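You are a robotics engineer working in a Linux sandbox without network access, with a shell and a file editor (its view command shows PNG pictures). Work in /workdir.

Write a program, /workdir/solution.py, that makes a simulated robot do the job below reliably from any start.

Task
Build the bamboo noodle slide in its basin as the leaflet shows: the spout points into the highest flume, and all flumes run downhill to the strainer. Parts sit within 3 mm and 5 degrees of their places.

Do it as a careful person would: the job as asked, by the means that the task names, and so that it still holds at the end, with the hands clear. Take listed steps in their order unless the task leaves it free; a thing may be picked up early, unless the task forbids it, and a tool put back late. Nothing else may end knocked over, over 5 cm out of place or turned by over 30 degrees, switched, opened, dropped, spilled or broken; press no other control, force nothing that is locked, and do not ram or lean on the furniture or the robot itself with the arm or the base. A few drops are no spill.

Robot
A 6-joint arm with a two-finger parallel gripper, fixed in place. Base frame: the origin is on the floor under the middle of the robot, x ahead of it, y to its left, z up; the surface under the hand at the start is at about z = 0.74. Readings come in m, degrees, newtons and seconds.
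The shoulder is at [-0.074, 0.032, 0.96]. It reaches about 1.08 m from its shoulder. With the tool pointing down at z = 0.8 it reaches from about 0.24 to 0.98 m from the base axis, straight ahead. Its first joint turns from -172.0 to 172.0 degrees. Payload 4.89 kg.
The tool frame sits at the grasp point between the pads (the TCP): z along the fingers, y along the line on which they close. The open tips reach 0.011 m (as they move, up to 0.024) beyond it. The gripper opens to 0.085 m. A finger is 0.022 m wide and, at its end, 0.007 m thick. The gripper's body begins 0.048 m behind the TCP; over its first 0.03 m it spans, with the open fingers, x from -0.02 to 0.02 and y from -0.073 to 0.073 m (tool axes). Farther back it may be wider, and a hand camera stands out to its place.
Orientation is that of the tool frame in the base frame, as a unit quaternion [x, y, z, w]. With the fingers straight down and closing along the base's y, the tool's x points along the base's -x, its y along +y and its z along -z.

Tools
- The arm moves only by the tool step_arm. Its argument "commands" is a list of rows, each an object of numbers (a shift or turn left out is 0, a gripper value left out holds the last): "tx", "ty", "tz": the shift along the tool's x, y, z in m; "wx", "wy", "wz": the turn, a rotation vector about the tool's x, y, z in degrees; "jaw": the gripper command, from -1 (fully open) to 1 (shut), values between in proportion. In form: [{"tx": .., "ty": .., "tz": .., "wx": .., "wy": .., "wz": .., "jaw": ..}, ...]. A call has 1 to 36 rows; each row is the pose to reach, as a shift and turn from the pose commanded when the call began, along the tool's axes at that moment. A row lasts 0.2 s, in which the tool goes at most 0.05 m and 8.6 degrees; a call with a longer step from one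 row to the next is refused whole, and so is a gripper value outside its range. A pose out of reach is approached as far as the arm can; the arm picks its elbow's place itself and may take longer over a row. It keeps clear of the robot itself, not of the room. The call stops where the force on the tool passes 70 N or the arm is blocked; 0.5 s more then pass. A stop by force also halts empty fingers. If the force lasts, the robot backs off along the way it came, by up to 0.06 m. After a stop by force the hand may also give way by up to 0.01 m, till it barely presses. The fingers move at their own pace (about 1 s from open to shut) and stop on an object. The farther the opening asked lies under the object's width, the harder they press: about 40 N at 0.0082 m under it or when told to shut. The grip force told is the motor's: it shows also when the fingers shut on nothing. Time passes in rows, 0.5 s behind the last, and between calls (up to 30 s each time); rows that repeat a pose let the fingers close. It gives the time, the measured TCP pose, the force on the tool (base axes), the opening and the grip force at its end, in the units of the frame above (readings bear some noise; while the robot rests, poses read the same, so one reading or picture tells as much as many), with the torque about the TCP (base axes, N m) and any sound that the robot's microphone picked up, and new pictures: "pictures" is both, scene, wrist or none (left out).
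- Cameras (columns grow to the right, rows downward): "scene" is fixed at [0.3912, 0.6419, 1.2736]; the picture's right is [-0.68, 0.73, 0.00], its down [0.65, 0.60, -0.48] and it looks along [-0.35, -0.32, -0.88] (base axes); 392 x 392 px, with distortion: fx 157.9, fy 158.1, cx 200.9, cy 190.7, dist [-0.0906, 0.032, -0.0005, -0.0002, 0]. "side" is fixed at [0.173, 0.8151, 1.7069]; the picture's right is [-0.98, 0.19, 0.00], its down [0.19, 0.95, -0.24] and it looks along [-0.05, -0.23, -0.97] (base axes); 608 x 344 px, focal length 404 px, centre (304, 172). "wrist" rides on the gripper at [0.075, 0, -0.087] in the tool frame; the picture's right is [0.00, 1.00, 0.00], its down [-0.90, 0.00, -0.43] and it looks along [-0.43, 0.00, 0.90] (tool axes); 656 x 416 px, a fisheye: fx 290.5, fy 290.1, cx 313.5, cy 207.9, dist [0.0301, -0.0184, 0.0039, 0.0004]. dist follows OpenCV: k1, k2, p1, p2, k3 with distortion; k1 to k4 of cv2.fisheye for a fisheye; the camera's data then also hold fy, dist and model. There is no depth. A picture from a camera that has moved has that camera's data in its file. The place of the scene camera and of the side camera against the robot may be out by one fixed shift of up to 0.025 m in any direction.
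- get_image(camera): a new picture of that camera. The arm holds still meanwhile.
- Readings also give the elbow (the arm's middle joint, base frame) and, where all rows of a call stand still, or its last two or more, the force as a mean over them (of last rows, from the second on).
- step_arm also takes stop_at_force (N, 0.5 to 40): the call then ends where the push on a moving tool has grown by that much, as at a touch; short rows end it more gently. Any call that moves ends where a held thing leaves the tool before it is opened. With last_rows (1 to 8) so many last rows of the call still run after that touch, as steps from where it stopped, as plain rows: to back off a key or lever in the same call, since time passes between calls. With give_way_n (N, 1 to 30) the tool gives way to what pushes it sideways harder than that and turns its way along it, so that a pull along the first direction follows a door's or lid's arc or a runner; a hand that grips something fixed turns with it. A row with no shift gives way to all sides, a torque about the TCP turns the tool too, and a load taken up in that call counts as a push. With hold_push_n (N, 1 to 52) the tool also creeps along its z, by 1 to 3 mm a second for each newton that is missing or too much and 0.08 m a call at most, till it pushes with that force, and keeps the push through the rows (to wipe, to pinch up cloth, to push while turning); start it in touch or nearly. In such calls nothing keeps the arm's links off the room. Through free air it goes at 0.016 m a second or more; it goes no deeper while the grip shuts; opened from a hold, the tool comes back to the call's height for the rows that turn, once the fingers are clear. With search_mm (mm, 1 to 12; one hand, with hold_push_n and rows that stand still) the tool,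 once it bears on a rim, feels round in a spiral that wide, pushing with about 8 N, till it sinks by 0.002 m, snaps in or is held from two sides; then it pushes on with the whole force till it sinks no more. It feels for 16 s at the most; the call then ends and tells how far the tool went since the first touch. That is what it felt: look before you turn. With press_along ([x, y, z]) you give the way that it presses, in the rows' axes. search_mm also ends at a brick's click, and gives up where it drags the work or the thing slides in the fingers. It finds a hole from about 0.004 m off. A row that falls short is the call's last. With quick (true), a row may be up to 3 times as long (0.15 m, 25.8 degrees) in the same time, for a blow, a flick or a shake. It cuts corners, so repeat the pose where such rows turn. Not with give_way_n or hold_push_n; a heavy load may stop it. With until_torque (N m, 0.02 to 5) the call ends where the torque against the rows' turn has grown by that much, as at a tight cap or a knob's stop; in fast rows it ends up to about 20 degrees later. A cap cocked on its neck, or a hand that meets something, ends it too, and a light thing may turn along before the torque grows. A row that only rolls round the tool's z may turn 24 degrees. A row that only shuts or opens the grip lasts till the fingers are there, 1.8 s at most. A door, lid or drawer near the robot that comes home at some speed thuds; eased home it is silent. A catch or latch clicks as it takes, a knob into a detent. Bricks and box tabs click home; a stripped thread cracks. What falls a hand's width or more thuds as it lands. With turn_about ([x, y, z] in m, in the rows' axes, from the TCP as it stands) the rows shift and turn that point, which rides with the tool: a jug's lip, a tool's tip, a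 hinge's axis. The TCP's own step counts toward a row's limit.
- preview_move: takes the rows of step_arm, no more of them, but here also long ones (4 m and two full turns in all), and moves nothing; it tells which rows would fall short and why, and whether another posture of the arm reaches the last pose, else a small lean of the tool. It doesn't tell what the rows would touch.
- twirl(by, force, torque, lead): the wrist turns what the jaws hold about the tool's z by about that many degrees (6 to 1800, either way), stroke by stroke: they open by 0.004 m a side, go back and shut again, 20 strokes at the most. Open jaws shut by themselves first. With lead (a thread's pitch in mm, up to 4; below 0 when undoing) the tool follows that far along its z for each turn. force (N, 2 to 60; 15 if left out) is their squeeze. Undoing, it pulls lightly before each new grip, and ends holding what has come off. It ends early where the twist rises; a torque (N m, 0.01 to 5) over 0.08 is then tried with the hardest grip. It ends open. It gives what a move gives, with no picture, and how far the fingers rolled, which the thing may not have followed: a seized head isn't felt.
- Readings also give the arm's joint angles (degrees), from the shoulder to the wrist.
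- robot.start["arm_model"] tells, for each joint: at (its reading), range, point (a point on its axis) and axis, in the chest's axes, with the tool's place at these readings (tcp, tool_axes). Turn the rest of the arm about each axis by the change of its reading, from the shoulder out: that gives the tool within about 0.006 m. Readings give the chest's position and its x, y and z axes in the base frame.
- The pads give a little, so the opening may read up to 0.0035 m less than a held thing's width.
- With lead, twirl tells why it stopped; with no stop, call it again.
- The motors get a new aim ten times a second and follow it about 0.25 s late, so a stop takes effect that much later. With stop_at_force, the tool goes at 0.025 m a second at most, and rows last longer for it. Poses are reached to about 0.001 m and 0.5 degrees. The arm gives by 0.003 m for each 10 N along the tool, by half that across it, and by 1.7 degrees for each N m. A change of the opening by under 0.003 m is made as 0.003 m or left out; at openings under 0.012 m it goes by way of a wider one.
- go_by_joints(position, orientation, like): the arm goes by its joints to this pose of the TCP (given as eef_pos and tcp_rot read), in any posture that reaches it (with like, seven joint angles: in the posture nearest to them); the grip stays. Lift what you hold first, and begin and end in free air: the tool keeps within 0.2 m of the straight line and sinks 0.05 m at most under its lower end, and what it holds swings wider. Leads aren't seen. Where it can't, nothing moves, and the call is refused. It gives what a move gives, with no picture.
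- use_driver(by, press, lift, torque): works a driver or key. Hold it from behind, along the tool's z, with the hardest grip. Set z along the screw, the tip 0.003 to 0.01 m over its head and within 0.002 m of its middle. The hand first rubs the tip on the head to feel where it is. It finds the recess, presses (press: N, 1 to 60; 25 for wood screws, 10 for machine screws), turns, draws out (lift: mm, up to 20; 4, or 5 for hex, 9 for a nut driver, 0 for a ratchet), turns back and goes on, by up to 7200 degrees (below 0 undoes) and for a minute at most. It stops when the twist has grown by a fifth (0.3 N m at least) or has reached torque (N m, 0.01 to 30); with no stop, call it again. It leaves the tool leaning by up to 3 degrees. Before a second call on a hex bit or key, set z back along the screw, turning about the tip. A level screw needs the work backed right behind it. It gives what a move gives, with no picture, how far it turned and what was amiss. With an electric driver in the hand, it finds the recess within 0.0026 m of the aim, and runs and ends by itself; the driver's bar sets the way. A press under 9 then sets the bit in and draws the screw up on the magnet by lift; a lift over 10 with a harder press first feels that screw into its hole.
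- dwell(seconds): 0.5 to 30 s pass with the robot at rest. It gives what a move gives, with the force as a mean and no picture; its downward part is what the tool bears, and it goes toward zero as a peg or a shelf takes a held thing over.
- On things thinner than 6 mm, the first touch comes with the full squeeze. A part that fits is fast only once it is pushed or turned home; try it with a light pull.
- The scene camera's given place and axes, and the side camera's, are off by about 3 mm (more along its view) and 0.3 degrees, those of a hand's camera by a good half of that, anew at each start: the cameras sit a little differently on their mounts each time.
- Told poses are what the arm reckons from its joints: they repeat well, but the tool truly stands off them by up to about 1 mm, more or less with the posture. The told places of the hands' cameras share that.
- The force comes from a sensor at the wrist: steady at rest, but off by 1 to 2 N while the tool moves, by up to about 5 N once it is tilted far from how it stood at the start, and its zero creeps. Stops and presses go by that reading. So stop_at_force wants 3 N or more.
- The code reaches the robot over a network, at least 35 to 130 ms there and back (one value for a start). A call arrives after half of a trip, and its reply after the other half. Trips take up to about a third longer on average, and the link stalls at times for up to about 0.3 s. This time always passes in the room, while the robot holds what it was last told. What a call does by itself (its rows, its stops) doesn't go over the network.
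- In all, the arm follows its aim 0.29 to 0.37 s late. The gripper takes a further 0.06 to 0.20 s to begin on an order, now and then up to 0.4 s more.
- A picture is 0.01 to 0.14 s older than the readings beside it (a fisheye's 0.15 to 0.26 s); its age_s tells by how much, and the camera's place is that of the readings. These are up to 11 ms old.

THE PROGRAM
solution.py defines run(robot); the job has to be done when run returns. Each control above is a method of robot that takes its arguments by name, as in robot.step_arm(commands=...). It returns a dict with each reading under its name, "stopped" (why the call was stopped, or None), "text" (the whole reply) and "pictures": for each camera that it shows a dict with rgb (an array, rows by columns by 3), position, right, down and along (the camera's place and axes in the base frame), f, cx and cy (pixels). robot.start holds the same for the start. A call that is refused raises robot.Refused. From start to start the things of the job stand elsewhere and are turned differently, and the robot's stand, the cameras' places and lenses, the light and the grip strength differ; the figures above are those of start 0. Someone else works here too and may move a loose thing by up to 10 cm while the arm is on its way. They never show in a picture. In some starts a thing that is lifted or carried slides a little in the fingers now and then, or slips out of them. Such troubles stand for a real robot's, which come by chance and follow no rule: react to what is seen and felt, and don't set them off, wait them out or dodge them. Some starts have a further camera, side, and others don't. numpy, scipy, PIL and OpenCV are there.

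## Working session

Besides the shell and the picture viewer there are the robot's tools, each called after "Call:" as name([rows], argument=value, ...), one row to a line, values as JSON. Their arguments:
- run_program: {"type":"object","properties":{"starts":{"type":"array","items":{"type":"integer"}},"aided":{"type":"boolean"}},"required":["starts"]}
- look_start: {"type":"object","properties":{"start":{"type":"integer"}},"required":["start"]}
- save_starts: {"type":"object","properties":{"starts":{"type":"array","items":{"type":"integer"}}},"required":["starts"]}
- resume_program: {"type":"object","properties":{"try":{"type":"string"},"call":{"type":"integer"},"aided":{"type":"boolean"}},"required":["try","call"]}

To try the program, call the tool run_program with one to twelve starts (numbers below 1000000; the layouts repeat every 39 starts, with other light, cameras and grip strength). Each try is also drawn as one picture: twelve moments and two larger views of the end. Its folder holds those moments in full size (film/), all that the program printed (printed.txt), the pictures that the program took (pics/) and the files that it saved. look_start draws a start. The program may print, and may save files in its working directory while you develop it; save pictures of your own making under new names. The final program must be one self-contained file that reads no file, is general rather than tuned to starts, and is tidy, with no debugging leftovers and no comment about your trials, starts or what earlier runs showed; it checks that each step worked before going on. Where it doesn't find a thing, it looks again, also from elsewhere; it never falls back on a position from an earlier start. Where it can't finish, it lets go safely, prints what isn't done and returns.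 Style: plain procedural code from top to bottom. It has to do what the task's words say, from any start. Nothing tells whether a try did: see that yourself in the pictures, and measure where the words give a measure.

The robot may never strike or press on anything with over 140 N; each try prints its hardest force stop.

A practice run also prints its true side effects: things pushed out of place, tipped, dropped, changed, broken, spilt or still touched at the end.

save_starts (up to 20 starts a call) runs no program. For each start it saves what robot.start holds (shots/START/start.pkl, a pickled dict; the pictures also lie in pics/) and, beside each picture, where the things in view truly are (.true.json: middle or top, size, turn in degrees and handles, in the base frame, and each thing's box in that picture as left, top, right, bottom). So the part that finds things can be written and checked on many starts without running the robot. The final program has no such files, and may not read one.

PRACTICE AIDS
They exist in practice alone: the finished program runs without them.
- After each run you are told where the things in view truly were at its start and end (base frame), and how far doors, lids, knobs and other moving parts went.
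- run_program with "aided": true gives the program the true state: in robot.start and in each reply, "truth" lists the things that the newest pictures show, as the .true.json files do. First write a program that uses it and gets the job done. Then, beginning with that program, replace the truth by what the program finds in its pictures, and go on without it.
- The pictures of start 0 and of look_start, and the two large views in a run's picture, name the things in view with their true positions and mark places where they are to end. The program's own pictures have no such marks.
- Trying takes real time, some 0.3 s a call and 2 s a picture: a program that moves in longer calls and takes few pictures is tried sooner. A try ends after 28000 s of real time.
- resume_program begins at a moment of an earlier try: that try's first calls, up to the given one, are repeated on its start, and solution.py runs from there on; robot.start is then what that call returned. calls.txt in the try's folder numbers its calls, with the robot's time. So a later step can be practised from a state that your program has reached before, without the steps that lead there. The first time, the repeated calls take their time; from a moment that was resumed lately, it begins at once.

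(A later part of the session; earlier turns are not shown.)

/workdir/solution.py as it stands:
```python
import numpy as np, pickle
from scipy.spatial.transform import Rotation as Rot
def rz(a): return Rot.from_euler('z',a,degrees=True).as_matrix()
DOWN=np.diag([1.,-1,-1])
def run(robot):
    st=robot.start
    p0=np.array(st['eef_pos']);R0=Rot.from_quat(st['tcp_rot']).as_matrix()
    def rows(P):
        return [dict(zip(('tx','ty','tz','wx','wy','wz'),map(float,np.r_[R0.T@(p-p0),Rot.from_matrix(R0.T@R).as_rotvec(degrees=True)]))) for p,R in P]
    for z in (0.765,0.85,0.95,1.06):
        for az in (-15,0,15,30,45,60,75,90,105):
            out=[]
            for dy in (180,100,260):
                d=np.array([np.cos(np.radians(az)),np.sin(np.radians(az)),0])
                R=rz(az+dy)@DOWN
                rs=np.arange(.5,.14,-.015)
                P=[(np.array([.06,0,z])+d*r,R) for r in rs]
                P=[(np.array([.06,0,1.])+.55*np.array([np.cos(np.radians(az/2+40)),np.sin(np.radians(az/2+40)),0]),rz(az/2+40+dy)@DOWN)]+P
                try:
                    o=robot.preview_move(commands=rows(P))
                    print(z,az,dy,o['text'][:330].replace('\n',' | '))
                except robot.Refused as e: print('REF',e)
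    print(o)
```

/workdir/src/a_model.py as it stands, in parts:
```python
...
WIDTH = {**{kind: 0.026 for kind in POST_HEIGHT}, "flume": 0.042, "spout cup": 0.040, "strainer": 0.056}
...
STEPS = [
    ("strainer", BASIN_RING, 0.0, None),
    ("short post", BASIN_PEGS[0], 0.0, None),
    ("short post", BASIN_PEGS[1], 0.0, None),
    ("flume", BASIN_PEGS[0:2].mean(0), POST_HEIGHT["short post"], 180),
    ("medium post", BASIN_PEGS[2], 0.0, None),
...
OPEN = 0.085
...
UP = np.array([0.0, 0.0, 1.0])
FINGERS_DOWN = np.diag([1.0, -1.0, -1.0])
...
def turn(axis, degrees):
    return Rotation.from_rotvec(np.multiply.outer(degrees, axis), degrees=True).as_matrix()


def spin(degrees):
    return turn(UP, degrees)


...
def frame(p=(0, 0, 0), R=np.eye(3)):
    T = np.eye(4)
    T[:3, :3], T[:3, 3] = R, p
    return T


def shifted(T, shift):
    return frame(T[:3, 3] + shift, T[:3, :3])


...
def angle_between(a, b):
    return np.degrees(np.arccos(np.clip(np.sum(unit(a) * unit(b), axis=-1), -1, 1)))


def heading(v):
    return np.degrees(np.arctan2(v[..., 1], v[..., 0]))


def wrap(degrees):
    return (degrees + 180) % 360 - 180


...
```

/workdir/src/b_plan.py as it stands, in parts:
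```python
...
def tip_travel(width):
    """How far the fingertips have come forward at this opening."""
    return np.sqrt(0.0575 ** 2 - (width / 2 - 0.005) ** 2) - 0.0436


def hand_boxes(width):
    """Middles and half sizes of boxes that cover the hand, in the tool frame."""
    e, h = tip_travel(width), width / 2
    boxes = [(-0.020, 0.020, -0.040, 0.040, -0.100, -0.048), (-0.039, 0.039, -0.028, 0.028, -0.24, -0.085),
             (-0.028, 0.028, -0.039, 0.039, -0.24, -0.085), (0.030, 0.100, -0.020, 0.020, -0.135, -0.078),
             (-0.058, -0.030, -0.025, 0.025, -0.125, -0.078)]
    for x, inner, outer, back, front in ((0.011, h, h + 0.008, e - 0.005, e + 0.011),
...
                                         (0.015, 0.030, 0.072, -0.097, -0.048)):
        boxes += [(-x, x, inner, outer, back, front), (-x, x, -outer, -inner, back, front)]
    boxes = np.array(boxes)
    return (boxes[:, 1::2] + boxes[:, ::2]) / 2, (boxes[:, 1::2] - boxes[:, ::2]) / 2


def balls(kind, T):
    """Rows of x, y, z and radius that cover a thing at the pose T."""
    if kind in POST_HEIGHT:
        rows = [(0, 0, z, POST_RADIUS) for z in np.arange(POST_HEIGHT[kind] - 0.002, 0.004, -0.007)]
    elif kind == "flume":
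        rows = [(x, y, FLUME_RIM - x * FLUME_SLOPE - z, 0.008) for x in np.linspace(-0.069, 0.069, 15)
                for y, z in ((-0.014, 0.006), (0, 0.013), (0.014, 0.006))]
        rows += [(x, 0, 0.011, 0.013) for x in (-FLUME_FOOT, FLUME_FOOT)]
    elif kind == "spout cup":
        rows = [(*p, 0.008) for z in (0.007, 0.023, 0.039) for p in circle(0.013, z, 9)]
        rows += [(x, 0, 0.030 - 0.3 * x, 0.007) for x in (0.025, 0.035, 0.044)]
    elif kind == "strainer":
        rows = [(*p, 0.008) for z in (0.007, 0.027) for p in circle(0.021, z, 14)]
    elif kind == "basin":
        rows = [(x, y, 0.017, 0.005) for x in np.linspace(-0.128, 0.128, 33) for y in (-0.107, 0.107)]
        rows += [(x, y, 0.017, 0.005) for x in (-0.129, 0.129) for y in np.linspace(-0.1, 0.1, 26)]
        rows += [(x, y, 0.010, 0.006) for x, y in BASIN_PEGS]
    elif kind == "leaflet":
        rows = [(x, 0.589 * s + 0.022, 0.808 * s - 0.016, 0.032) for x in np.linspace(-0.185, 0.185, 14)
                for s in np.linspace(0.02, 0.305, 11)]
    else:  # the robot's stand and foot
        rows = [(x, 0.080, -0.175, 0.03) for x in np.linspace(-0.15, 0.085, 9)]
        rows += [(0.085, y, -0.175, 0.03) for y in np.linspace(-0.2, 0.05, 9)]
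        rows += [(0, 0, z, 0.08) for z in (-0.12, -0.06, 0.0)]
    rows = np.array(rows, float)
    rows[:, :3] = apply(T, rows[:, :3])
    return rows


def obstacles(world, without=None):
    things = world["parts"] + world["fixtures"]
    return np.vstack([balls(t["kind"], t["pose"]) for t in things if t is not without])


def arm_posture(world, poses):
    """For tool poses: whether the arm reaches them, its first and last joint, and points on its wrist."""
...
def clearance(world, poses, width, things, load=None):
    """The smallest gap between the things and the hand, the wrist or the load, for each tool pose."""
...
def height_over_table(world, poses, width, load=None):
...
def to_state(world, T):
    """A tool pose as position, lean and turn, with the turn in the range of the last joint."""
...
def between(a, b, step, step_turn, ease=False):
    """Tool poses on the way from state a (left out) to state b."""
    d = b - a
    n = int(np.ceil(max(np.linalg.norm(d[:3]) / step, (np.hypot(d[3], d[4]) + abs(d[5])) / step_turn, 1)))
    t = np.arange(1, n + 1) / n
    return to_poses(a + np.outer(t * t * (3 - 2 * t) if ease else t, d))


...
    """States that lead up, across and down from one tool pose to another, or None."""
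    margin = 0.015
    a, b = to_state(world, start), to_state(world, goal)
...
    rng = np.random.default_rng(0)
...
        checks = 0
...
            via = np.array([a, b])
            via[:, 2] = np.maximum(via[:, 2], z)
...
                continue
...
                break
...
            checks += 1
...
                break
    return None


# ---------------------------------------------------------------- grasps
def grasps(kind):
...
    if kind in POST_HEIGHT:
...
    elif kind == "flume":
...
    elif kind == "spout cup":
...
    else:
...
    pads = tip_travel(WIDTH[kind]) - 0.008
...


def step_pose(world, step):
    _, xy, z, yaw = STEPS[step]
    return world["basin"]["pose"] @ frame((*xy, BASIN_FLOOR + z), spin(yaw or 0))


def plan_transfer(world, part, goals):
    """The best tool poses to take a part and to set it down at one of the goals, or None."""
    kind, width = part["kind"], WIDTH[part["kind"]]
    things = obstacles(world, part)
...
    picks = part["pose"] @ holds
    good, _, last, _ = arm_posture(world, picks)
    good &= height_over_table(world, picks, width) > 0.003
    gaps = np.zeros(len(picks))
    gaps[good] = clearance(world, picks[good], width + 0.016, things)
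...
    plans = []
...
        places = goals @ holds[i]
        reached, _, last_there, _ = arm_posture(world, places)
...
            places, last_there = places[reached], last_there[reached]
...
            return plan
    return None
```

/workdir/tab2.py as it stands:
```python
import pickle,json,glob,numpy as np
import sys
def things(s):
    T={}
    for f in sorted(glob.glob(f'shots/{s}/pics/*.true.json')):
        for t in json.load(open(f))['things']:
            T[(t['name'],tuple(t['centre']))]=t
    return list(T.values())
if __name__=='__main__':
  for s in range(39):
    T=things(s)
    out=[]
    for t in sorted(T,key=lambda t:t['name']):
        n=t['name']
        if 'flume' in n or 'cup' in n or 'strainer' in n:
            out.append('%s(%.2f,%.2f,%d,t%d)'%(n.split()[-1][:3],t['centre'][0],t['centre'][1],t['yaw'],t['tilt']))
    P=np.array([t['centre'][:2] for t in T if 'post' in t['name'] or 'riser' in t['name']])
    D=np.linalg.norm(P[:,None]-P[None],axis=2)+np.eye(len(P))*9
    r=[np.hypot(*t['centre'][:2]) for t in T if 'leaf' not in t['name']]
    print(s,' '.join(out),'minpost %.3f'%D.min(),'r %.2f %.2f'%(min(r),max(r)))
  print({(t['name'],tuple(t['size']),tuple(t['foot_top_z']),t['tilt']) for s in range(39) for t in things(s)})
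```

```bash
cd /workdir; python3 - <<'E'
s=open('src/b_plan.py').read()
s=s.replace('''((0.011, h, h + 0.010, e - 0.027, e + 0.011),
                                         (0.020, h, h + 0.031, -0.055, e - 0.022),
''','''((0.011, h, h + 0.008, e - 0.005, e + 0.011),
                                         (0.011, h, h + 0.014, e - 0.027, e - 0.005),
                                         (0.020, h, h + 0.031, -0.055, e - 0.025),
''')
s=s.replace('''[(x, y, 0.016, 0.006) for x in np.linspace(-0.126, 0.126, 29) for y in (-0.104, 0.104)]''','''[(x, y, 0.017, 0.005) for x in np.linspace(-0.128, 0.128, 33) for y in (-0.107, 0.107)]''')
s=s.replace('''[(x, y, 0.016, 0.006) for x in (-0.126, 0.126) for y in np.linspace(-0.095, 0.095, 22)]''','''[(x, y, 0.017, 0.005) for x in (-0.129, 0.129) for y in np.linspace(-0.1, 0.1, 26)]''')
a=s.index('def find_route');b=s.index('# ---------------------------------------------------------------- grasps')
s=s[:a]+'''def find_route(world, start, goal, width, things, load=None):
    """States that lead up, across and down from one tool pose to another, or None."""
    margin = 0.015
    a, b = to_state(world, start), to_state(world, goal)
    at_ends = np.minimum(clearance(world, np.array([start, goal]), width, things, load) - 0.001, margin)
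    needs = (at_ends[0], margin, at_ends[1])
    rng = np.random.default_rng(0)
    low, high = sorted((a[2], b[2]))
    for z in np.r_[np.arange(low, high, 0.02), np.arange(high, max(high + 0.01, 1.16), 0.015)]:
        checks = 0
        for k in range(25):
            via = np.array([a, b])
            via[:, 2] = np.maximum(via[:, 2], z)
            via[:, :2] += rng.normal(0, 0.005 * k, (2, 2)) * (rng.random((2, 1)) < 0.7)
            path = [a, *via, b]
            legs = {i: between(path[i], path[i + 1], 0.015, 8) for i in (1, 0, 2)
                    if np.abs(path[i + 1] - path[i]).max() > 1e-6}
            if not all(arm_posture(world, leg)[0].all() for leg in legs.values()):
                continue
            if 1 in legs and height_over_table(world, legs[1], width, load).min() < 0.010:
                break
            if all(clearance(world, leg[part::4], width, things, load).min(initial=1) >= needs[i]
                   for part in range(4) for i, leg in legs.items()):
                return [a] + [path[i + 1] for i in sorted(legs)]
            checks += 1
            if k == 0 or checks == 3:
                break
    return None


'''+s[b:]
a=s.index('def grasps');b=s.index('def step_pose')
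s=s[:a]+'''def grasps(kind):
    """Tool poses in the frame of an upright part, and how awkward each is."""
    around, leans, rolls, shifts = range(0, 360, 10), (0, 12, -12, 24, -24), (0,), [(0, 0)]
    if kind in POST_HEIGHT:
        height, leans = max(POST_HEIGHT[kind] - 0.014, 0.025), leans + (36, -36)
        shifts += [(0, 0.008)] if kind != "short post" else []
    elif kind == "flume":
        height, around, rolls = FLUME_RIM + 0.003, (0, 180), (0, 8, -8)
        shifts += [(x, -x * FLUME_SLOPE) for x in (0.015, -0.015, 0.03, -0.03)]
    elif kind == "spout cup":
        height, around = 0.038, (0, 180, 20, -20, 160, -160, 40, -40, 140, -140)
    else:
        height = 0.032
    yaw, lean, roll, x, z = np.array([(y, l, r, *s) for y in around for l in leans for r in rolls for s in shifts]).T
    holds = np.tile(np.eye(4), (len(yaw), 1, 1))
    holds[:, :3, :3] = spin(yaw) @ turn((0, 1, 0), lean) @ turn((1, 0, 0), roll) @ FINGERS_DOWN
    pads = tip_travel(WIDTH[kind]) - 0.008
    holds[:, :3, 3] = np.stack([x, 0 * x, height + z], 1) - pads * holds[:, :3, 2]
    return holds, 0.15 * np.abs(lean) + 0.5 * np.abs(roll) + 150 * np.hypot(x, z)


'''+s[b:]
a=s.index('def plan_transfer')
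s=s[:a]+'''def plan_transfer(world, part, goals):
    """The best tool poses to take a part and to set it down at one of the goals, or None."""
    kind, width = part["kind"], WIDTH[part["kind"]]
    things = obstacles(world, part)
    holds, awkward = grasps(kind)
    picks = part["pose"] @ holds
    good, _, last, _ = arm_posture(world, picks)
    good &= height_over_table(world, picks, width) > 0.003
    gaps = np.zeros(len(picks))
    gaps[good] = clearance(world, picks[good], width + 0.016, things)
    scores = 1000 * np.minimum(gaps, 0.010) - awkward - 0.005 * np.abs(last)
    plans = []
    for i in [i for i in np.argsort(-scores) if gaps[i] > 0.002][:70]:
        places = goals @ holds[i]
        reached, _, last_there, _ = arm_posture(world, places)
        if reached.any():
            places, last_there = places[reached], last_there[reached]
            room = clearance(world, places, width + 0.010, things)
            value = 1000 * np.minimum(room, 0.008) - 0.005 * np.abs(last_there - last[i])
            j = np.argmax(value)
            if room[j] > 0.002:
                plans.append({"part": part, "pick": picks[i], "place": places[j], "score": scores[i] + value[j], "gaps": (gaps[i], room[j])})
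    for plan in sorted(plans, key=lambda plan: -plan["score"]):
        load = balls(kind, np.linalg.inv(plan["pick"]) @ part["pose"])
        if find_route(world, shifted(plan["pick"], 0.015 * UP), shifted(plan["place"], 0.02 * UP), width, things, load):
            return plan
    return None
'''
open('src/b_plan.py','w').write(s)
E
python3 t_plan.py
```

```text
0 st 12/11/0 sh 10/8/0 sh 12/5/12 fl 40/36/0 me 10/6/24 me 10/23/0 fl 3/27/0 ta 40/6/0 ta 10/38/0 fl 40/36/0 ri 40/9/0 sp 32/20/0 4.6s
1 st 18/11/0 sh 12/8/0 sh 6/4/12 fl 15/36/0 me 40/6/0 me 10/24/12 fl 9/36/0 ta 20/6/0 ta 31/38/0 fl 6/36/0 ri 40/9/0 sp 40/20/0 4.0s
2 st 40/8/0 sh 13/9/24 sho FAIL fl 23/36/0 me 18/5/0 me 10/17/12 fl 26/33/0 ta 18/6/0 ta 12/26/0 fl 16/36/0 ri 40/11/0 sp 40/20/0 4.1s
3 st 40/8/0 sh 11/9/24 sh 9/4/36 fl 15/36/0 me 18/6/0 me 11/19/0 fl 40/36/0 ta 40/6/0 ta 11/40/0 fl 40/33/8 ri 40/9/0 sp 40/20/0 3.9s
4 st 27/8/0 sh 40/8/0 sh 13/5/0 fl 40/36/0 me 26/6/0 me 16/10/24 fl 9/36/0 ta 21/6/0 ta 9/19/0 fl 40/36/0 ri 40/9/0 sp 25/20/0 5.4s
5 st 32/8/0 sh 17/8/0 sh 10/5/0 fl 11/36/0 me 11/6/0 me 40/16/0 fl 17/36/0 ta 40/6/0 ta 10/40/0 flu FAIL ri 40/11/0 sp 40/20/0 4.7s
6 st 11/8/0 sh 13/8/0 sh 5/3/24 fl 19/36/0 me 16/6/0 me 11/8/0 fl 23/11/12 ta 40/6/0 ta 10/40/0 fl 20/36/0 ri 36/9/0 sp 40/20/0 4.1s
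7 st 33/8/0 sh 20/8/0 sh 28/5/0 fl 12/36/0 me 16/6/0 me 10/17/0 fl 11/36/0 ta 40/6/0 ta 40/40/12 fl 40/36/0 ri 40/11/0 sp 40/20/0 4.9s
8 st 11/11/0 sh 24/8/0 sh 40/5/0 fl 26/36/0 me 13/6/0 me 9/8/0 fl 16/16/0 ta 16/6/0 ta 13/34/0 fl 40/36/0 ri 37/9/0 sp 40/20/0 4.8s
9 st 33/8/0 sh 11/10/0 sh 10/4/12 fl 34/36/0 me 18/6/0 me 40/20/0 fl 24/36/0 ta 28/6/0 ta 40/40/0 fl 40/36/0 ri 40/9/0 sp 5/18/24 4.3s
10 st 25/8/0 sh 25/9/0 sh 12/5/0 fl 40/36/0 me 19/6/0 me 18/24/0 fl 16/36/0 ta 11/6/0 ta 40/34/0 fl 20/36/0 ri 40/11/0 sp 40/20/0 4.6s
11 st 32/8/0 sh 18/8/0 sh 34/5/0 fl 15/36/0 me 28/6/0 me 23/17/0 fl 33/36/0 ta 26/6/0 ta 40/38/0 fl 40/36/0 ri 40/9/0 sp 28/20/0 4.9s
12 st 15/11/0 sh 10/11/0 sh 8/3/24 fl 14/36/0 me 40/4/12 me 9/28/36 fl 23/31/0 ta 23/6/0 ta 10/17/0 fl 19/36/0 ri 40/9/0 sp 40/20/0 3.9s
13 st 40/8/0 sh 20/8/0 sh 12/5/12 fl 10/36/0 me 14/6/0 me 13/22/0 fl 40/36/0 ta 40/6/0 ta 40/40/0 fl 28/36/0 ri 40/9/0 sp 21/20/12 4.6s
14 st 10/11/0 sh 12/8/0 sh 8/4/12 fl 22/36/0 me 15/8/12 me 9/22/12 fl 15/36/0 ta 26/6/0 ta 40/40/0 fl 2/27/25 ri 40/11/0 sp 18/20/0 4.1s
15 st 10/8/0 sh 28/8/0 sh 11/5/0 fl 13/36/0 me 40/6/0 me 15/24/0 fl 40/36/0 ta 26/6/0 ta 40/40/0 fl 40/36/12 ri 40/11/0 sp 30/20/0 5.2s
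16 st 40/8/0 sh 14/8/0 sh 12/3/24 fl 8/36/0 me 18/6/0 me 40/19/0 fl 20/36/0 ta 23/6/0 ta 13/22/0 fl 40/33/8 ri 40/9/0 sp 40/20/0 4.6s
17 st 31/8/0 sh 16/8/0 sh 4/4/12 fl 17/36/0 me 23/6/0 me 4/15/24 fl 14/36/0 ta 40/6/0 ta 31/38/0 fl 21/36/0 ri 40/9/0 sp 40/20/0 6.7s
18 st 10/11/0 sh 28/9/0 sh 19/5/0 fl 37/36/0 me 34/4/0 me 8/20/0 fl 40/25/0 ta 12/6/0 ta 10/40/0 fl 36/36/0 ri 40/9/0 sp 40/20/0 5.2s
19 st 40/8/0 sh 17/8/0 sh 14/5/0 fl 19/36/0 me 11/6/0 me 9/22/12 fl 32/36/0 ta 14/6/0 ta 40/40/0 fl 9/36/0 ri 40/11/0 sp 35/20/0 5.7s
20 st 11/11/0 sh 20/8/0 sh 10/5/0 fl 35/36/0 me 40/6/0 me 11/12/0 fl 18/36/0 ta 11/6/0 ta 40/34/0 fl 40/36/0 ri 40/9/0 sp 23/20/0 5.6s
21 st 10/8/0 sh 13/11/0 sh 11/5/12 fl 26/36/0 me 22/6/0 me 40/24/0 fl 15/36/0 ta 24/6/0 ta 10/34/0 fl 40/36/0 ri 40/9/0 sp 40/20/0 5.1s
22 st 10/8/0 sh 26/8/0 sh 13/4/12 fl 28/36/0 me 26/4/0 me 12/23/0 fl 12/30/0 ta 40/6/0 ta 12/26/0 fl 40/36/0 ri 40/9/0 sp 40/20/0 5.5s
23 st 21/8/0 sh 11/8/0 sh 12/5/0 fl 21/36/0 me 12/6/0 me 9/11/0 fl 5/14/0 ta 21/6/0 ta 10/28/0 fl 40/36/0 ri 38/11/0 sp 37/20/0 5.8s
24 st 38/8/0 sh 26/8/0 sh 30/5/0 fl 13/36/0 me 40/5/0 me 29/15/0 fl 21/20/0 ta 14/6/0 ta 11/34/0 fl 7/36/0 ri 40/9/0 sp 40/20/0 6.3s
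25 st 18/8/0 sh 8/8/0 sh 11/5/12 fl 12/36/0 me 13/6/0 me 16/23/0 fl 38/36/0 ta 33/6/0 ta 11/20/0 fl 7/36/0 ri 40/9/0 sp 35/20/0 5.7s
26 st 40/8/0 sh 12/10/12 sh 8/4/12 fl 15/36/0 me 21/6/0 me 17/21/12 fl 39/36/0 ta 39/6/0 ta 9/40/0 fl 40/36/0 ri 40/11/0 sp 26/20/0 4.9s
27 st 12/8/0 sh 18/8/0 sh 11/4/12 fl 31/36/0 me 25/4/0 me 16/19/0 fl 19/23/0 ta 39/6/0 ta 40/40/0 flu FAIL ri 40/9/0 sp 17/20/0 5.2s
28 st 11/8/0 sh 13/11/12 sh 2/3/24 fl 16/36/0 me 40/6/0 me 16/22/0 fl 27/36/0 ta 31/6/0 ta 11/20/0 fl 40/36/0 ri 40/9/0 sp 40/20/0 4.4s
29 st 12/8/0 sh 8/8/12 sho FAIL fl 10/35/0 me 33/6/0 me 11/20/12 fl 40/36/0 ta 24/6/0 ta 37/38/0 fl 9/26/8 ri 40/9/0 sp 27/20/0 4.1s
30 st 11/8/0 sh 10/11/0 sh 5/5/0 fl 26/36/0 me 28/6/0 me 29/20/0 fl 6/12/12 ta 16/6/0 ta 40/26/0 fl 40/36/0 ri 40/11/0 sp 40/20/0 6.2s
31 st 27/8/0 sh 11/11/0 sh 24/5/0 fl 13/36/0 me 29/6/0 me 40/20/0 fl 40/22/0 ta 31/6/0 ta 40/38/0 fl 40/36/0 ri 40/9/0 sp 30/20/0 5.4s
32 st 31/8/0 sh 11/12/12 sho FAIL fl 12/33/0 me 14/6/0 me 11/23/24 fl 40/36/0 ta 37/6/0 ta 40/26/0 fl 4/36/0 ri 40/9/0 sp 40/20/0 4.3s
33 st 39/8/12 sh 13/9/12 sh 8/4/12 fl 20/36/0 me 11/6/0 me 14/17/0 fl 16/36/0 ta 23/6/0 ta 38/34/0 fl 40/37/24 ri 40/9/0 sp 40/20/0 5.2s
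34 st 16/8/0 sh 24/8/0 sh 28/5/0 fl 16/36/0 me 25/6/0 me 10/10/12 fl 20/28/0 ta 20/6/0 ta 30/38/0 fl 8/36/0 ri 40/9/0 sp 31/20/0 5.7s
35 st 12/8/0 sh 30/8/0 sho FAIL fl 14/36/0 me 40/5/12 me 5/16/0 fl 15/35/0 ta 25/6/0 ta 40/38/0 fl 40/36/0 ri 40/11/0 sp 37/20/0 4.6s
36 st 10/14/0 sh 10/12/0 sh 40/5/0 fl 10/36/0 me 32/6/0 me 13/23/0 fl 20/36/0 ta 28/6/0 ta 33/26/0 fl 40/36/0 ri 40/9/0 sp 40/20/0 5.9s
37 st 10/14/0 sh 14/9/0 sh 14/5/0 fl 11/36/0 me 21/6/0 me 16/23/0 fl 28/36/0 ta 13/6/0 ta 10/40/0 fl 40/36/0 ri 40/9/0 sp 40/20/0 5.7s
38 st 40/8/0 sh 28/8/0 sh 13/5/0 fl 19/36/0 me 30/6/0 me 40/24/0 fl 7/36/0 ta 29/6/0 ta 40/34/0 fl 40/36/0 ri 40/9/0 sp 40/20/0 5.5s
```

```bash
cd /workdir; cat > src/c_move.py <<'E'


# ---------------------------------------------------------------- moving
def take_in(world, reply):
    world["reply"] = reply
    world["tool"] = frame(reply["eef_pos"], Rotation.from_quat(reply["tcp_rot"]).as_matrix())
    world["opening"] = reply["gripper_width"]


def send(robot, world, poses, opening=None, picture=False, **options):
    """Runs through tool poses, one a row.  True where it got to the last one."""
    for first in range(0, len(poses), 20):
        chunk = poses[first:first + 20]
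        rows = []
        for T in np.linalg.inv(world["aim"]) @ np.array(chunk):
            values = np.r_[T[:3, 3], Rotation.from_matrix(T[:3, :3]).as_rotvec(degrees=True)]
            rows.append(dict(zip(("tx", "ty", "tz", "wx", "wy", "wz"), values.tolist())))
            if opening is not None:
                rows[-1]["jaw"] = float(np.clip(1 - 2 * opening / OPEN, -1, 1))
        if picture and first + 20 >= len(poses):
            options["pictures"] = "wrist"
        reply = robot.step_arm(commands=rows, **options)
        take_in(world, reply)
        off = np.linalg.inv(chunk[-1]) @ world["tool"]
        arrived = (not reply["stopped"] and "out of reach" not in reply["text"]
                   and np.linalg.norm(off[:3, 3]) < 0.004 and np.trace(off[:3, :3]) > 2.999)
        world["aim"] = chunk[-1] if arrived and "hold_push_n" not in options else world["tool"]
        if not arrived:
            return False
    return True


def glide(robot, world, goal, **options):
    """A straight, eased move."""
    poses = between(to_state(world, world["aim"]), to_state(world, goal), 0.02, 5.2, ease=True)
    return send(robot, world, [*poses, goal, goal], **options)


def travel(robot, world, goal, opening=None, picture=False):
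    """Goes to a tool pose by a way that keeps the hand and its load clear."""
    held = world["held"]
    load = balls(held["kind"], world["in hand"]) if held else None
    width = max(world["opening"], opening or 0)
    route = find_route(world, world["aim"], goal, width, obstacles(world, held), load)
    if route is None:
        return False
    step = 0.022 if held else 0.032
    poses = [T for a, b in zip(route, route[1:]) for T in between(a, b, step, 5.2, ease=True)]
    return send(robot, world, poses + [goal, goal], opening, picture)


def set_opening(robot, world, opening):
    send(robot, world, [world["aim"]], opening)
E
cat > src/proto.py <<'E'

import pickle
LOG=[];TAG=['']
NAMES={'short':'short post','medium':'medium post','tall':'tall post','riser':'riser','flume':'flume','cup':'spout cup','strainer':'strainer','basin':'basin','leaflet':'leaflet'}
def conv(t):
    k=[v for n,v in NAMES.items() if n in t['name']][0]
    R=spin(t['yaw']);p=np.array(t['centre']);p[2]=t['foot_top_z'][0]
    if k=='spout cup':p=p-R[:,0]*.0145
    if k=='leaflet':p=p-R[:,1]*.0965
    return dict(kind=k,pose=frame(p,R),tilt=t['tilt'])
_take=take_in
def take_in(world,o):
    _take(world,o);o['tag']=TAG[0];LOG.append(o)
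    extra=[l for l in o['text'].split('\n') if l.split(':')[0] not in('time_s','eef_pos','tcp_rot','ft_force','ft_torque','gripper_width','grip_force','joint angles','elbow','chest position','chest axes','mean force',"joints allow a turn about the tool's z of")]
    print('%3d %.1f'%(len(LOG)-1,o['time_s']),TAG[0],o['eef_pos'],'F',o['ft_force'],'w',o['gripper_width'],o['grip_force'],extra or '')
    if o.get('pictures') and 'parts' in world:
        new=[conv(t) for t in o['truth']]
        for k in {t['kind'] for t in new}:
            A=[t for t in world['parts']+world['fixtures'] if t['kind']==k];B=[t for t in new if t['kind']==k]
            while B and A:
                d,i,j=min((np.linalg.norm(a['pose'][:3,3]-b['pose'][:3,3]),i,j) for i,a in enumerate(A) for j,b in enumerate(B))
                a=A.pop(i);b=B.pop(j)
                if (d>.002 or b['tilt']>1) and a is not world['held']: print('   MOVED',k,np.round(a['pose'][:3,3],3),np.round((b['pose']-a['pose'])[:3,3]*1000,1),'tilt',b['tilt'])
                if a is world['held']:
                    print('   INHAND',np.round((b['pose']-world['tool']@world['in hand'])[:3,3]*1000,1),'tilt',b['tilt'])
                a.update(b)
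def run(robot):
    try: main(robot)
    finally: pickle.dump(LOG,open('log.pkl','wb'))
def main(robot):
    st=robot.start
    w=dict(shoulder=np.array(st['chest position'])+st['arm_model']['point'][0],table=.74,held=None)
    take_in(w,st);w['aim']=w['tool']
    T=[conv(t) for t in st['truth']]
    w['basin']=[t for t in T if t['kind']=='basin'][0]
    w['parts']=[t for t in T if t['kind'] in WIDTH]
    B=w['basin']['pose'];y=heading(B[:3,0]);y=y if wrap(y)<0 else y+180
    L=[t for t in T if t['kind']=='leaflet'] or [dict(kind='leaflet',pose=frame(B[:3,3]+spin(y)[:,1]*.135,spin(y)))]
    w['fixtures']=[w['basin'],L[0],dict(kind='stand',pose=frame(w['shoulder']))]
    TAG[0]='survey'
    for a,b,dy,z in((0,.0,0,.34),(.15,.06,0,.30),(-.16,.02,0,.3),(0,0,-70,.17),(0,0,0,.17),(0,0,90,.17)):
        if not travel(robot,w,frame(B[:3,3]+spin(y)@(a,b,z),spin(y-90+dy)@FINGERS_DOWN),picture=True):print('NO VIEW')
    for i,(k,_,_,yaw) in enumerate(STEPS):
        for attempt in range(3):
            G=step_pose(w,i);goals=np.array([G@frame(R=spin(a)) for a in (range(0,360,15) if yaw is None else [0])])
            C=[c for c in [plan_transfer(w,p,goals) for p in w['parts'] if p['kind']==k and 'done' not in p] if c]
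            if not C: print('NO PLAN',k);return
            c=max(C,key=lambda c:c['score']);t=c['part'];was=t['pose'].copy()
            print('STEP',i,k,np.round(c['gaps'],4),round(angle_between(-c['pick'][:3,2],UP)))
            TAG[0]='pre '+k
            for h in (.06,.04,.025):
                if travel(robot,w,shifted(c['pick'],UP*h),WIDTH[k]+.016,picture=True):break
            else: print('NO ROUTE');return
            if np.linalg.norm(t['pose'][:3,3]-was[:3,3])<.002:break
        TAG[0]='down';glide(robot,w,c['pick'])
        TAG[0]='grip';set_opening(robot,w,0)
        w['held']=t;w['in hand']=np.linalg.inv(c['pick'])@t['pose']
        TAG[0]='lift';good=glide(robot,w,shifted(c['pick'],UP*.015))
        place=shifted(c['place'],(step_pose(w,i)-G)[:3,3])
        TAG[0]='carry '+k
        good=good and travel(robot,w,shifted(place,UP*.02),picture=True)
        if not good or w['opening']<WIDTH[k]-.008:
            TAG[0]='lost';w['held']=None
            send(robot,w,[w['aim']]*8,picture=True)
            glide(robot,w,shifted(w['aim'],UP*.1),opening=OPEN,picture=True)
            print('LOST',i,k,[t for t in w['reply']['truth'] if conv(t)['kind']==k]);return
        TAG[0]='insert'
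        send(robot,w,[shifted(place,UP*z) for z in np.arange(.018,-.006,-.002)],stop_at_force=8)
        print('   d',np.round((w['tool']-place)[:3,3]*1000,1))
        TAG[0]='press'
        send(robot,w,[w['aim']]*6,hold_push_n=20,press_along=(-w['aim'][2,:3]).tolist())
        print('   d',np.round((w['tool']-place)[:3,3]*1000,1))
        TAG[0]='release'
        set_opening(robot,w,WIDTH[k]+.010)
        t['pose']=step_pose(w,i);t['done']=True;w['held']=None
        TAG[0]='after '+k
        glide(robot,w,shifted(w['aim'],UP*.06),picture=True)
    TAG[0]='end'
    travel(robot,w,frame(B[:3,3]+UP*.33,spin(y-90)@FINGERS_DOWN),OPEN,picture=True)
E
cat src/a_model.py src/b_plan.py src/c_move.py src/proto.py > solution.py
```

```text
(no output)
```

Call:
run_program(starts=[0], aided=true)

```text
start 0: the program ran to its end; ended at 333 s after 133 calls; force stops 0; side effects: none; picture: runs/007_start0/film.png
truly, at the start (base frame, m): somen slide basin middle [0.252, 0.562, 0.75], turned -90.0 degrees; short bamboo post middle [0.14, 0.401, 0.759], turned 100.0 degrees; short bamboo post middle [0.139, 0.319, 0.759], turned 142.0 degrees; bamboo flume middle [0.063, 0.545, 0.765], turned -91.0 degrees; medium bamboo post middle [0.254, 0.328, 0.78], turned 179.0 degrees; medium bamboo post middle [0.308, 0.357, 0.78], turned 116.0 degrees; bamboo flume middle [0.286, 0.749, 0.765], turned -1.0 degrees; tall bamboo post middle [0.223, 0.398, 0.801], turned -73.0 degrees; tall bamboo post middle [0.202, 0.31, 0.801], turned -63.0 degrees; bamboo flume middle [0.275, 0.813, 0.765], turned 4.0 degrees; bamboo riser middle [0.353, 0.279, 0.829], turned -66.0 degrees; spout cup middle [0.058, 0.673, 0.763], turned -150.0 degrees; noodle strainer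 middle [0.143, 0.787, 0.757], turned -26.0 degrees; slide leaflet middle [0.48, 0.556, 0.873], turned -88.0 degrees
truly, at the end (base frame, m): somen slide basin middle [0.252, 0.562, 0.75], turned -90.0 degrees; short bamboo post middle [0.184, 0.484, 0.767], turned 73.0 degrees; short bamboo post middle [0.184, 0.564, 0.767], turned 105.0 degrees; bamboo flume middle [0.183, 0.524, 0.801], turned 90.0 degrees; medium bamboo post middle [0.226, 0.474, 0.788], turned 180.0 degrees; medium bamboo post middle [0.307, 0.474, 0.788], turned 120.0 degrees; bamboo flume middle [0.266, 0.474, 0.843], turned -180.0 degrees; tall bamboo post middle [0.315, 0.516, 0.809], turned 150.0 degrees; tall bamboo post middle [0.314, 0.597, 0.809], turned -45.0 degrees; bamboo flume middle [0.315, 0.557, 0.885], turned -90.0 degrees; bamboo riser middle [0.314, 0.658, 0.837], turned -33.0 degrees; spout cup middle [0.313, 0.644, 0.939], turned -94.0 degrees; noodle strainer middle [0.189, 0.622, 0.765], turned -49.0 degrees; slide leaflet middle [0.48, 0.556, 0.873], turned -88.0 degrees
3, 0.5, 0.0] w 0.0522 0.0 
   MOVED flume [0.314 0.558 0.856] [ 1.  -0.5  4. ] tilt 0
STEP 10 riser [0.04   0.0084] 0
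111 277.7 pre riser [0.3476, 0.3168, 0.9584] F [-0.3, -0.1, 0.9] w 0.042 0.2 
112 280.0 pre riser [0.3529, 0.2794, 0.9587] F [-0.1, 0.7, 0.8] w 0.042 0.0 
113 281.9 down [0.3528, 0.2802, 0.8988] F [0.0, -0.2, 1.0] w 0.042 0.1 
114 283.4 grip [0.3528, 0.2802, 0.8989] F [0.4, -0.4, 1.3] w 0.0259 39.9 
115 284.7 lift [0.3524, 0.28, 0.9132] F [-0.2, 0.1, 0.2] w 0.0259 39.8 
116 289.6 carry riser [0.327, 0.5323, 1.1027] F [-0.5, -0.2, -0.3] w 0.0259 39.6 
117 293.9 carry riser [0.3138, 0.6604, 0.9232] F [-0.4, 0.2, 0.3] w 0.0259 40.0 
   INHAND [ 1.2 -0.4  0.1] tilt 0
118 296.9 insert [0.3136, 0.6601, 0.9072] F [-0.1, 0.2, 1.1] w 0.0259 39.7 ["stopped in row 12: the force on the tool changed by as much as was asked; the commanded pose now lies on the row's line, as far along as the tool got"]
   d [-0.4  0.6  3.9]
119 298.8 press [0.3141, 0.6606, 0.9071] F [-1.2, -2.6, 21.0] w 0.0259 39.8 
   d [0.1 1.1 3.8]
120 301.0 release [0.3141, 0.6606, 0.9071] F [-0.1, 0.3, 0.7] w 0.0364 0.1 
121 302.9 after riser [0.3139, 0.6607, 0.9578] F [0.0, 0.0, 0.5] w 0.0364 0.0 
   MOVED riser [0.314 0.66  0.744] [ 0.  -1.5  4. ] tilt 0
STEP 11 spout cup [0.0324 0.0174] 0
122 306.9 pre spout cup [0.0707, 0.6792, 0.842] F [-0.3, 0.4, 0.7] w 0.0563 0.0 
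123 308.8 down [0.0708, 0.6796, 0.7817] F [-0.2, 0.2, 0.7] w 0.0563 0.1 
124 310.3 grip [0.0707, 0.6796, 0.7819] F [-0.2, 0.2, 0.9] w 0.0392 39.5 
125 311.6 lift [0.0708, 0.6793, 0.7966] F [-0.1, 0.3, 0.4] w 0.0392 40.0 
126 316.4 carry spout cup [0.3092, 0.6594, 0.9889] F [-0.2, 0.0, 0.4] w 0.0392 40.0 
127 317.9 carry spout cup [0.3139, 0.6589, 0.974] F [0.0, 0.2, 0.5] w 0.0392 39.4 
   INHAND [ 0.1  0.5 -0.1] tilt 0
128 320.9 insert [0.3141, 0.6588, 0.9581] F [-0.2, -0.1, 0.7] w 0.0392 40.1 ["stopped in row 12: the force on the tool changed by as much as was asked; the commanded pose now lies on the row's line, as far along as the tool got"]
   d [ 0.1 -0.7  4.2]
129 322.8 press [0.314, 0.6597, 0.9566] F [-1.2, -1.4, 20.7] w 0.0388 39.2 
   d [0.  0.2 2.7]
130 324.3 release [0.3145, 0.6602, 0.9563] F [-0.2, 0.0, 0.7] w 0.0497 0.0 
131 326.0 after spout cup [0.3138, 0.6596, 1.0068] F [-0.1, 0.2, 0.3] w 0.0497 0.0 
   MOVED spout cup [0.314 0.66  0.912] [ 0. -1.  4.] tilt 0
132 330.8 end [0.2604, 0.5755, 1.0619] F [-0.1, 0.5, 0.8] w 0.0851 0.1 
133 333.1 end [0.2525, 0.5622, 1.0706] F [-0.2, 0.3, 0.7] w 0.0851 0.0
```

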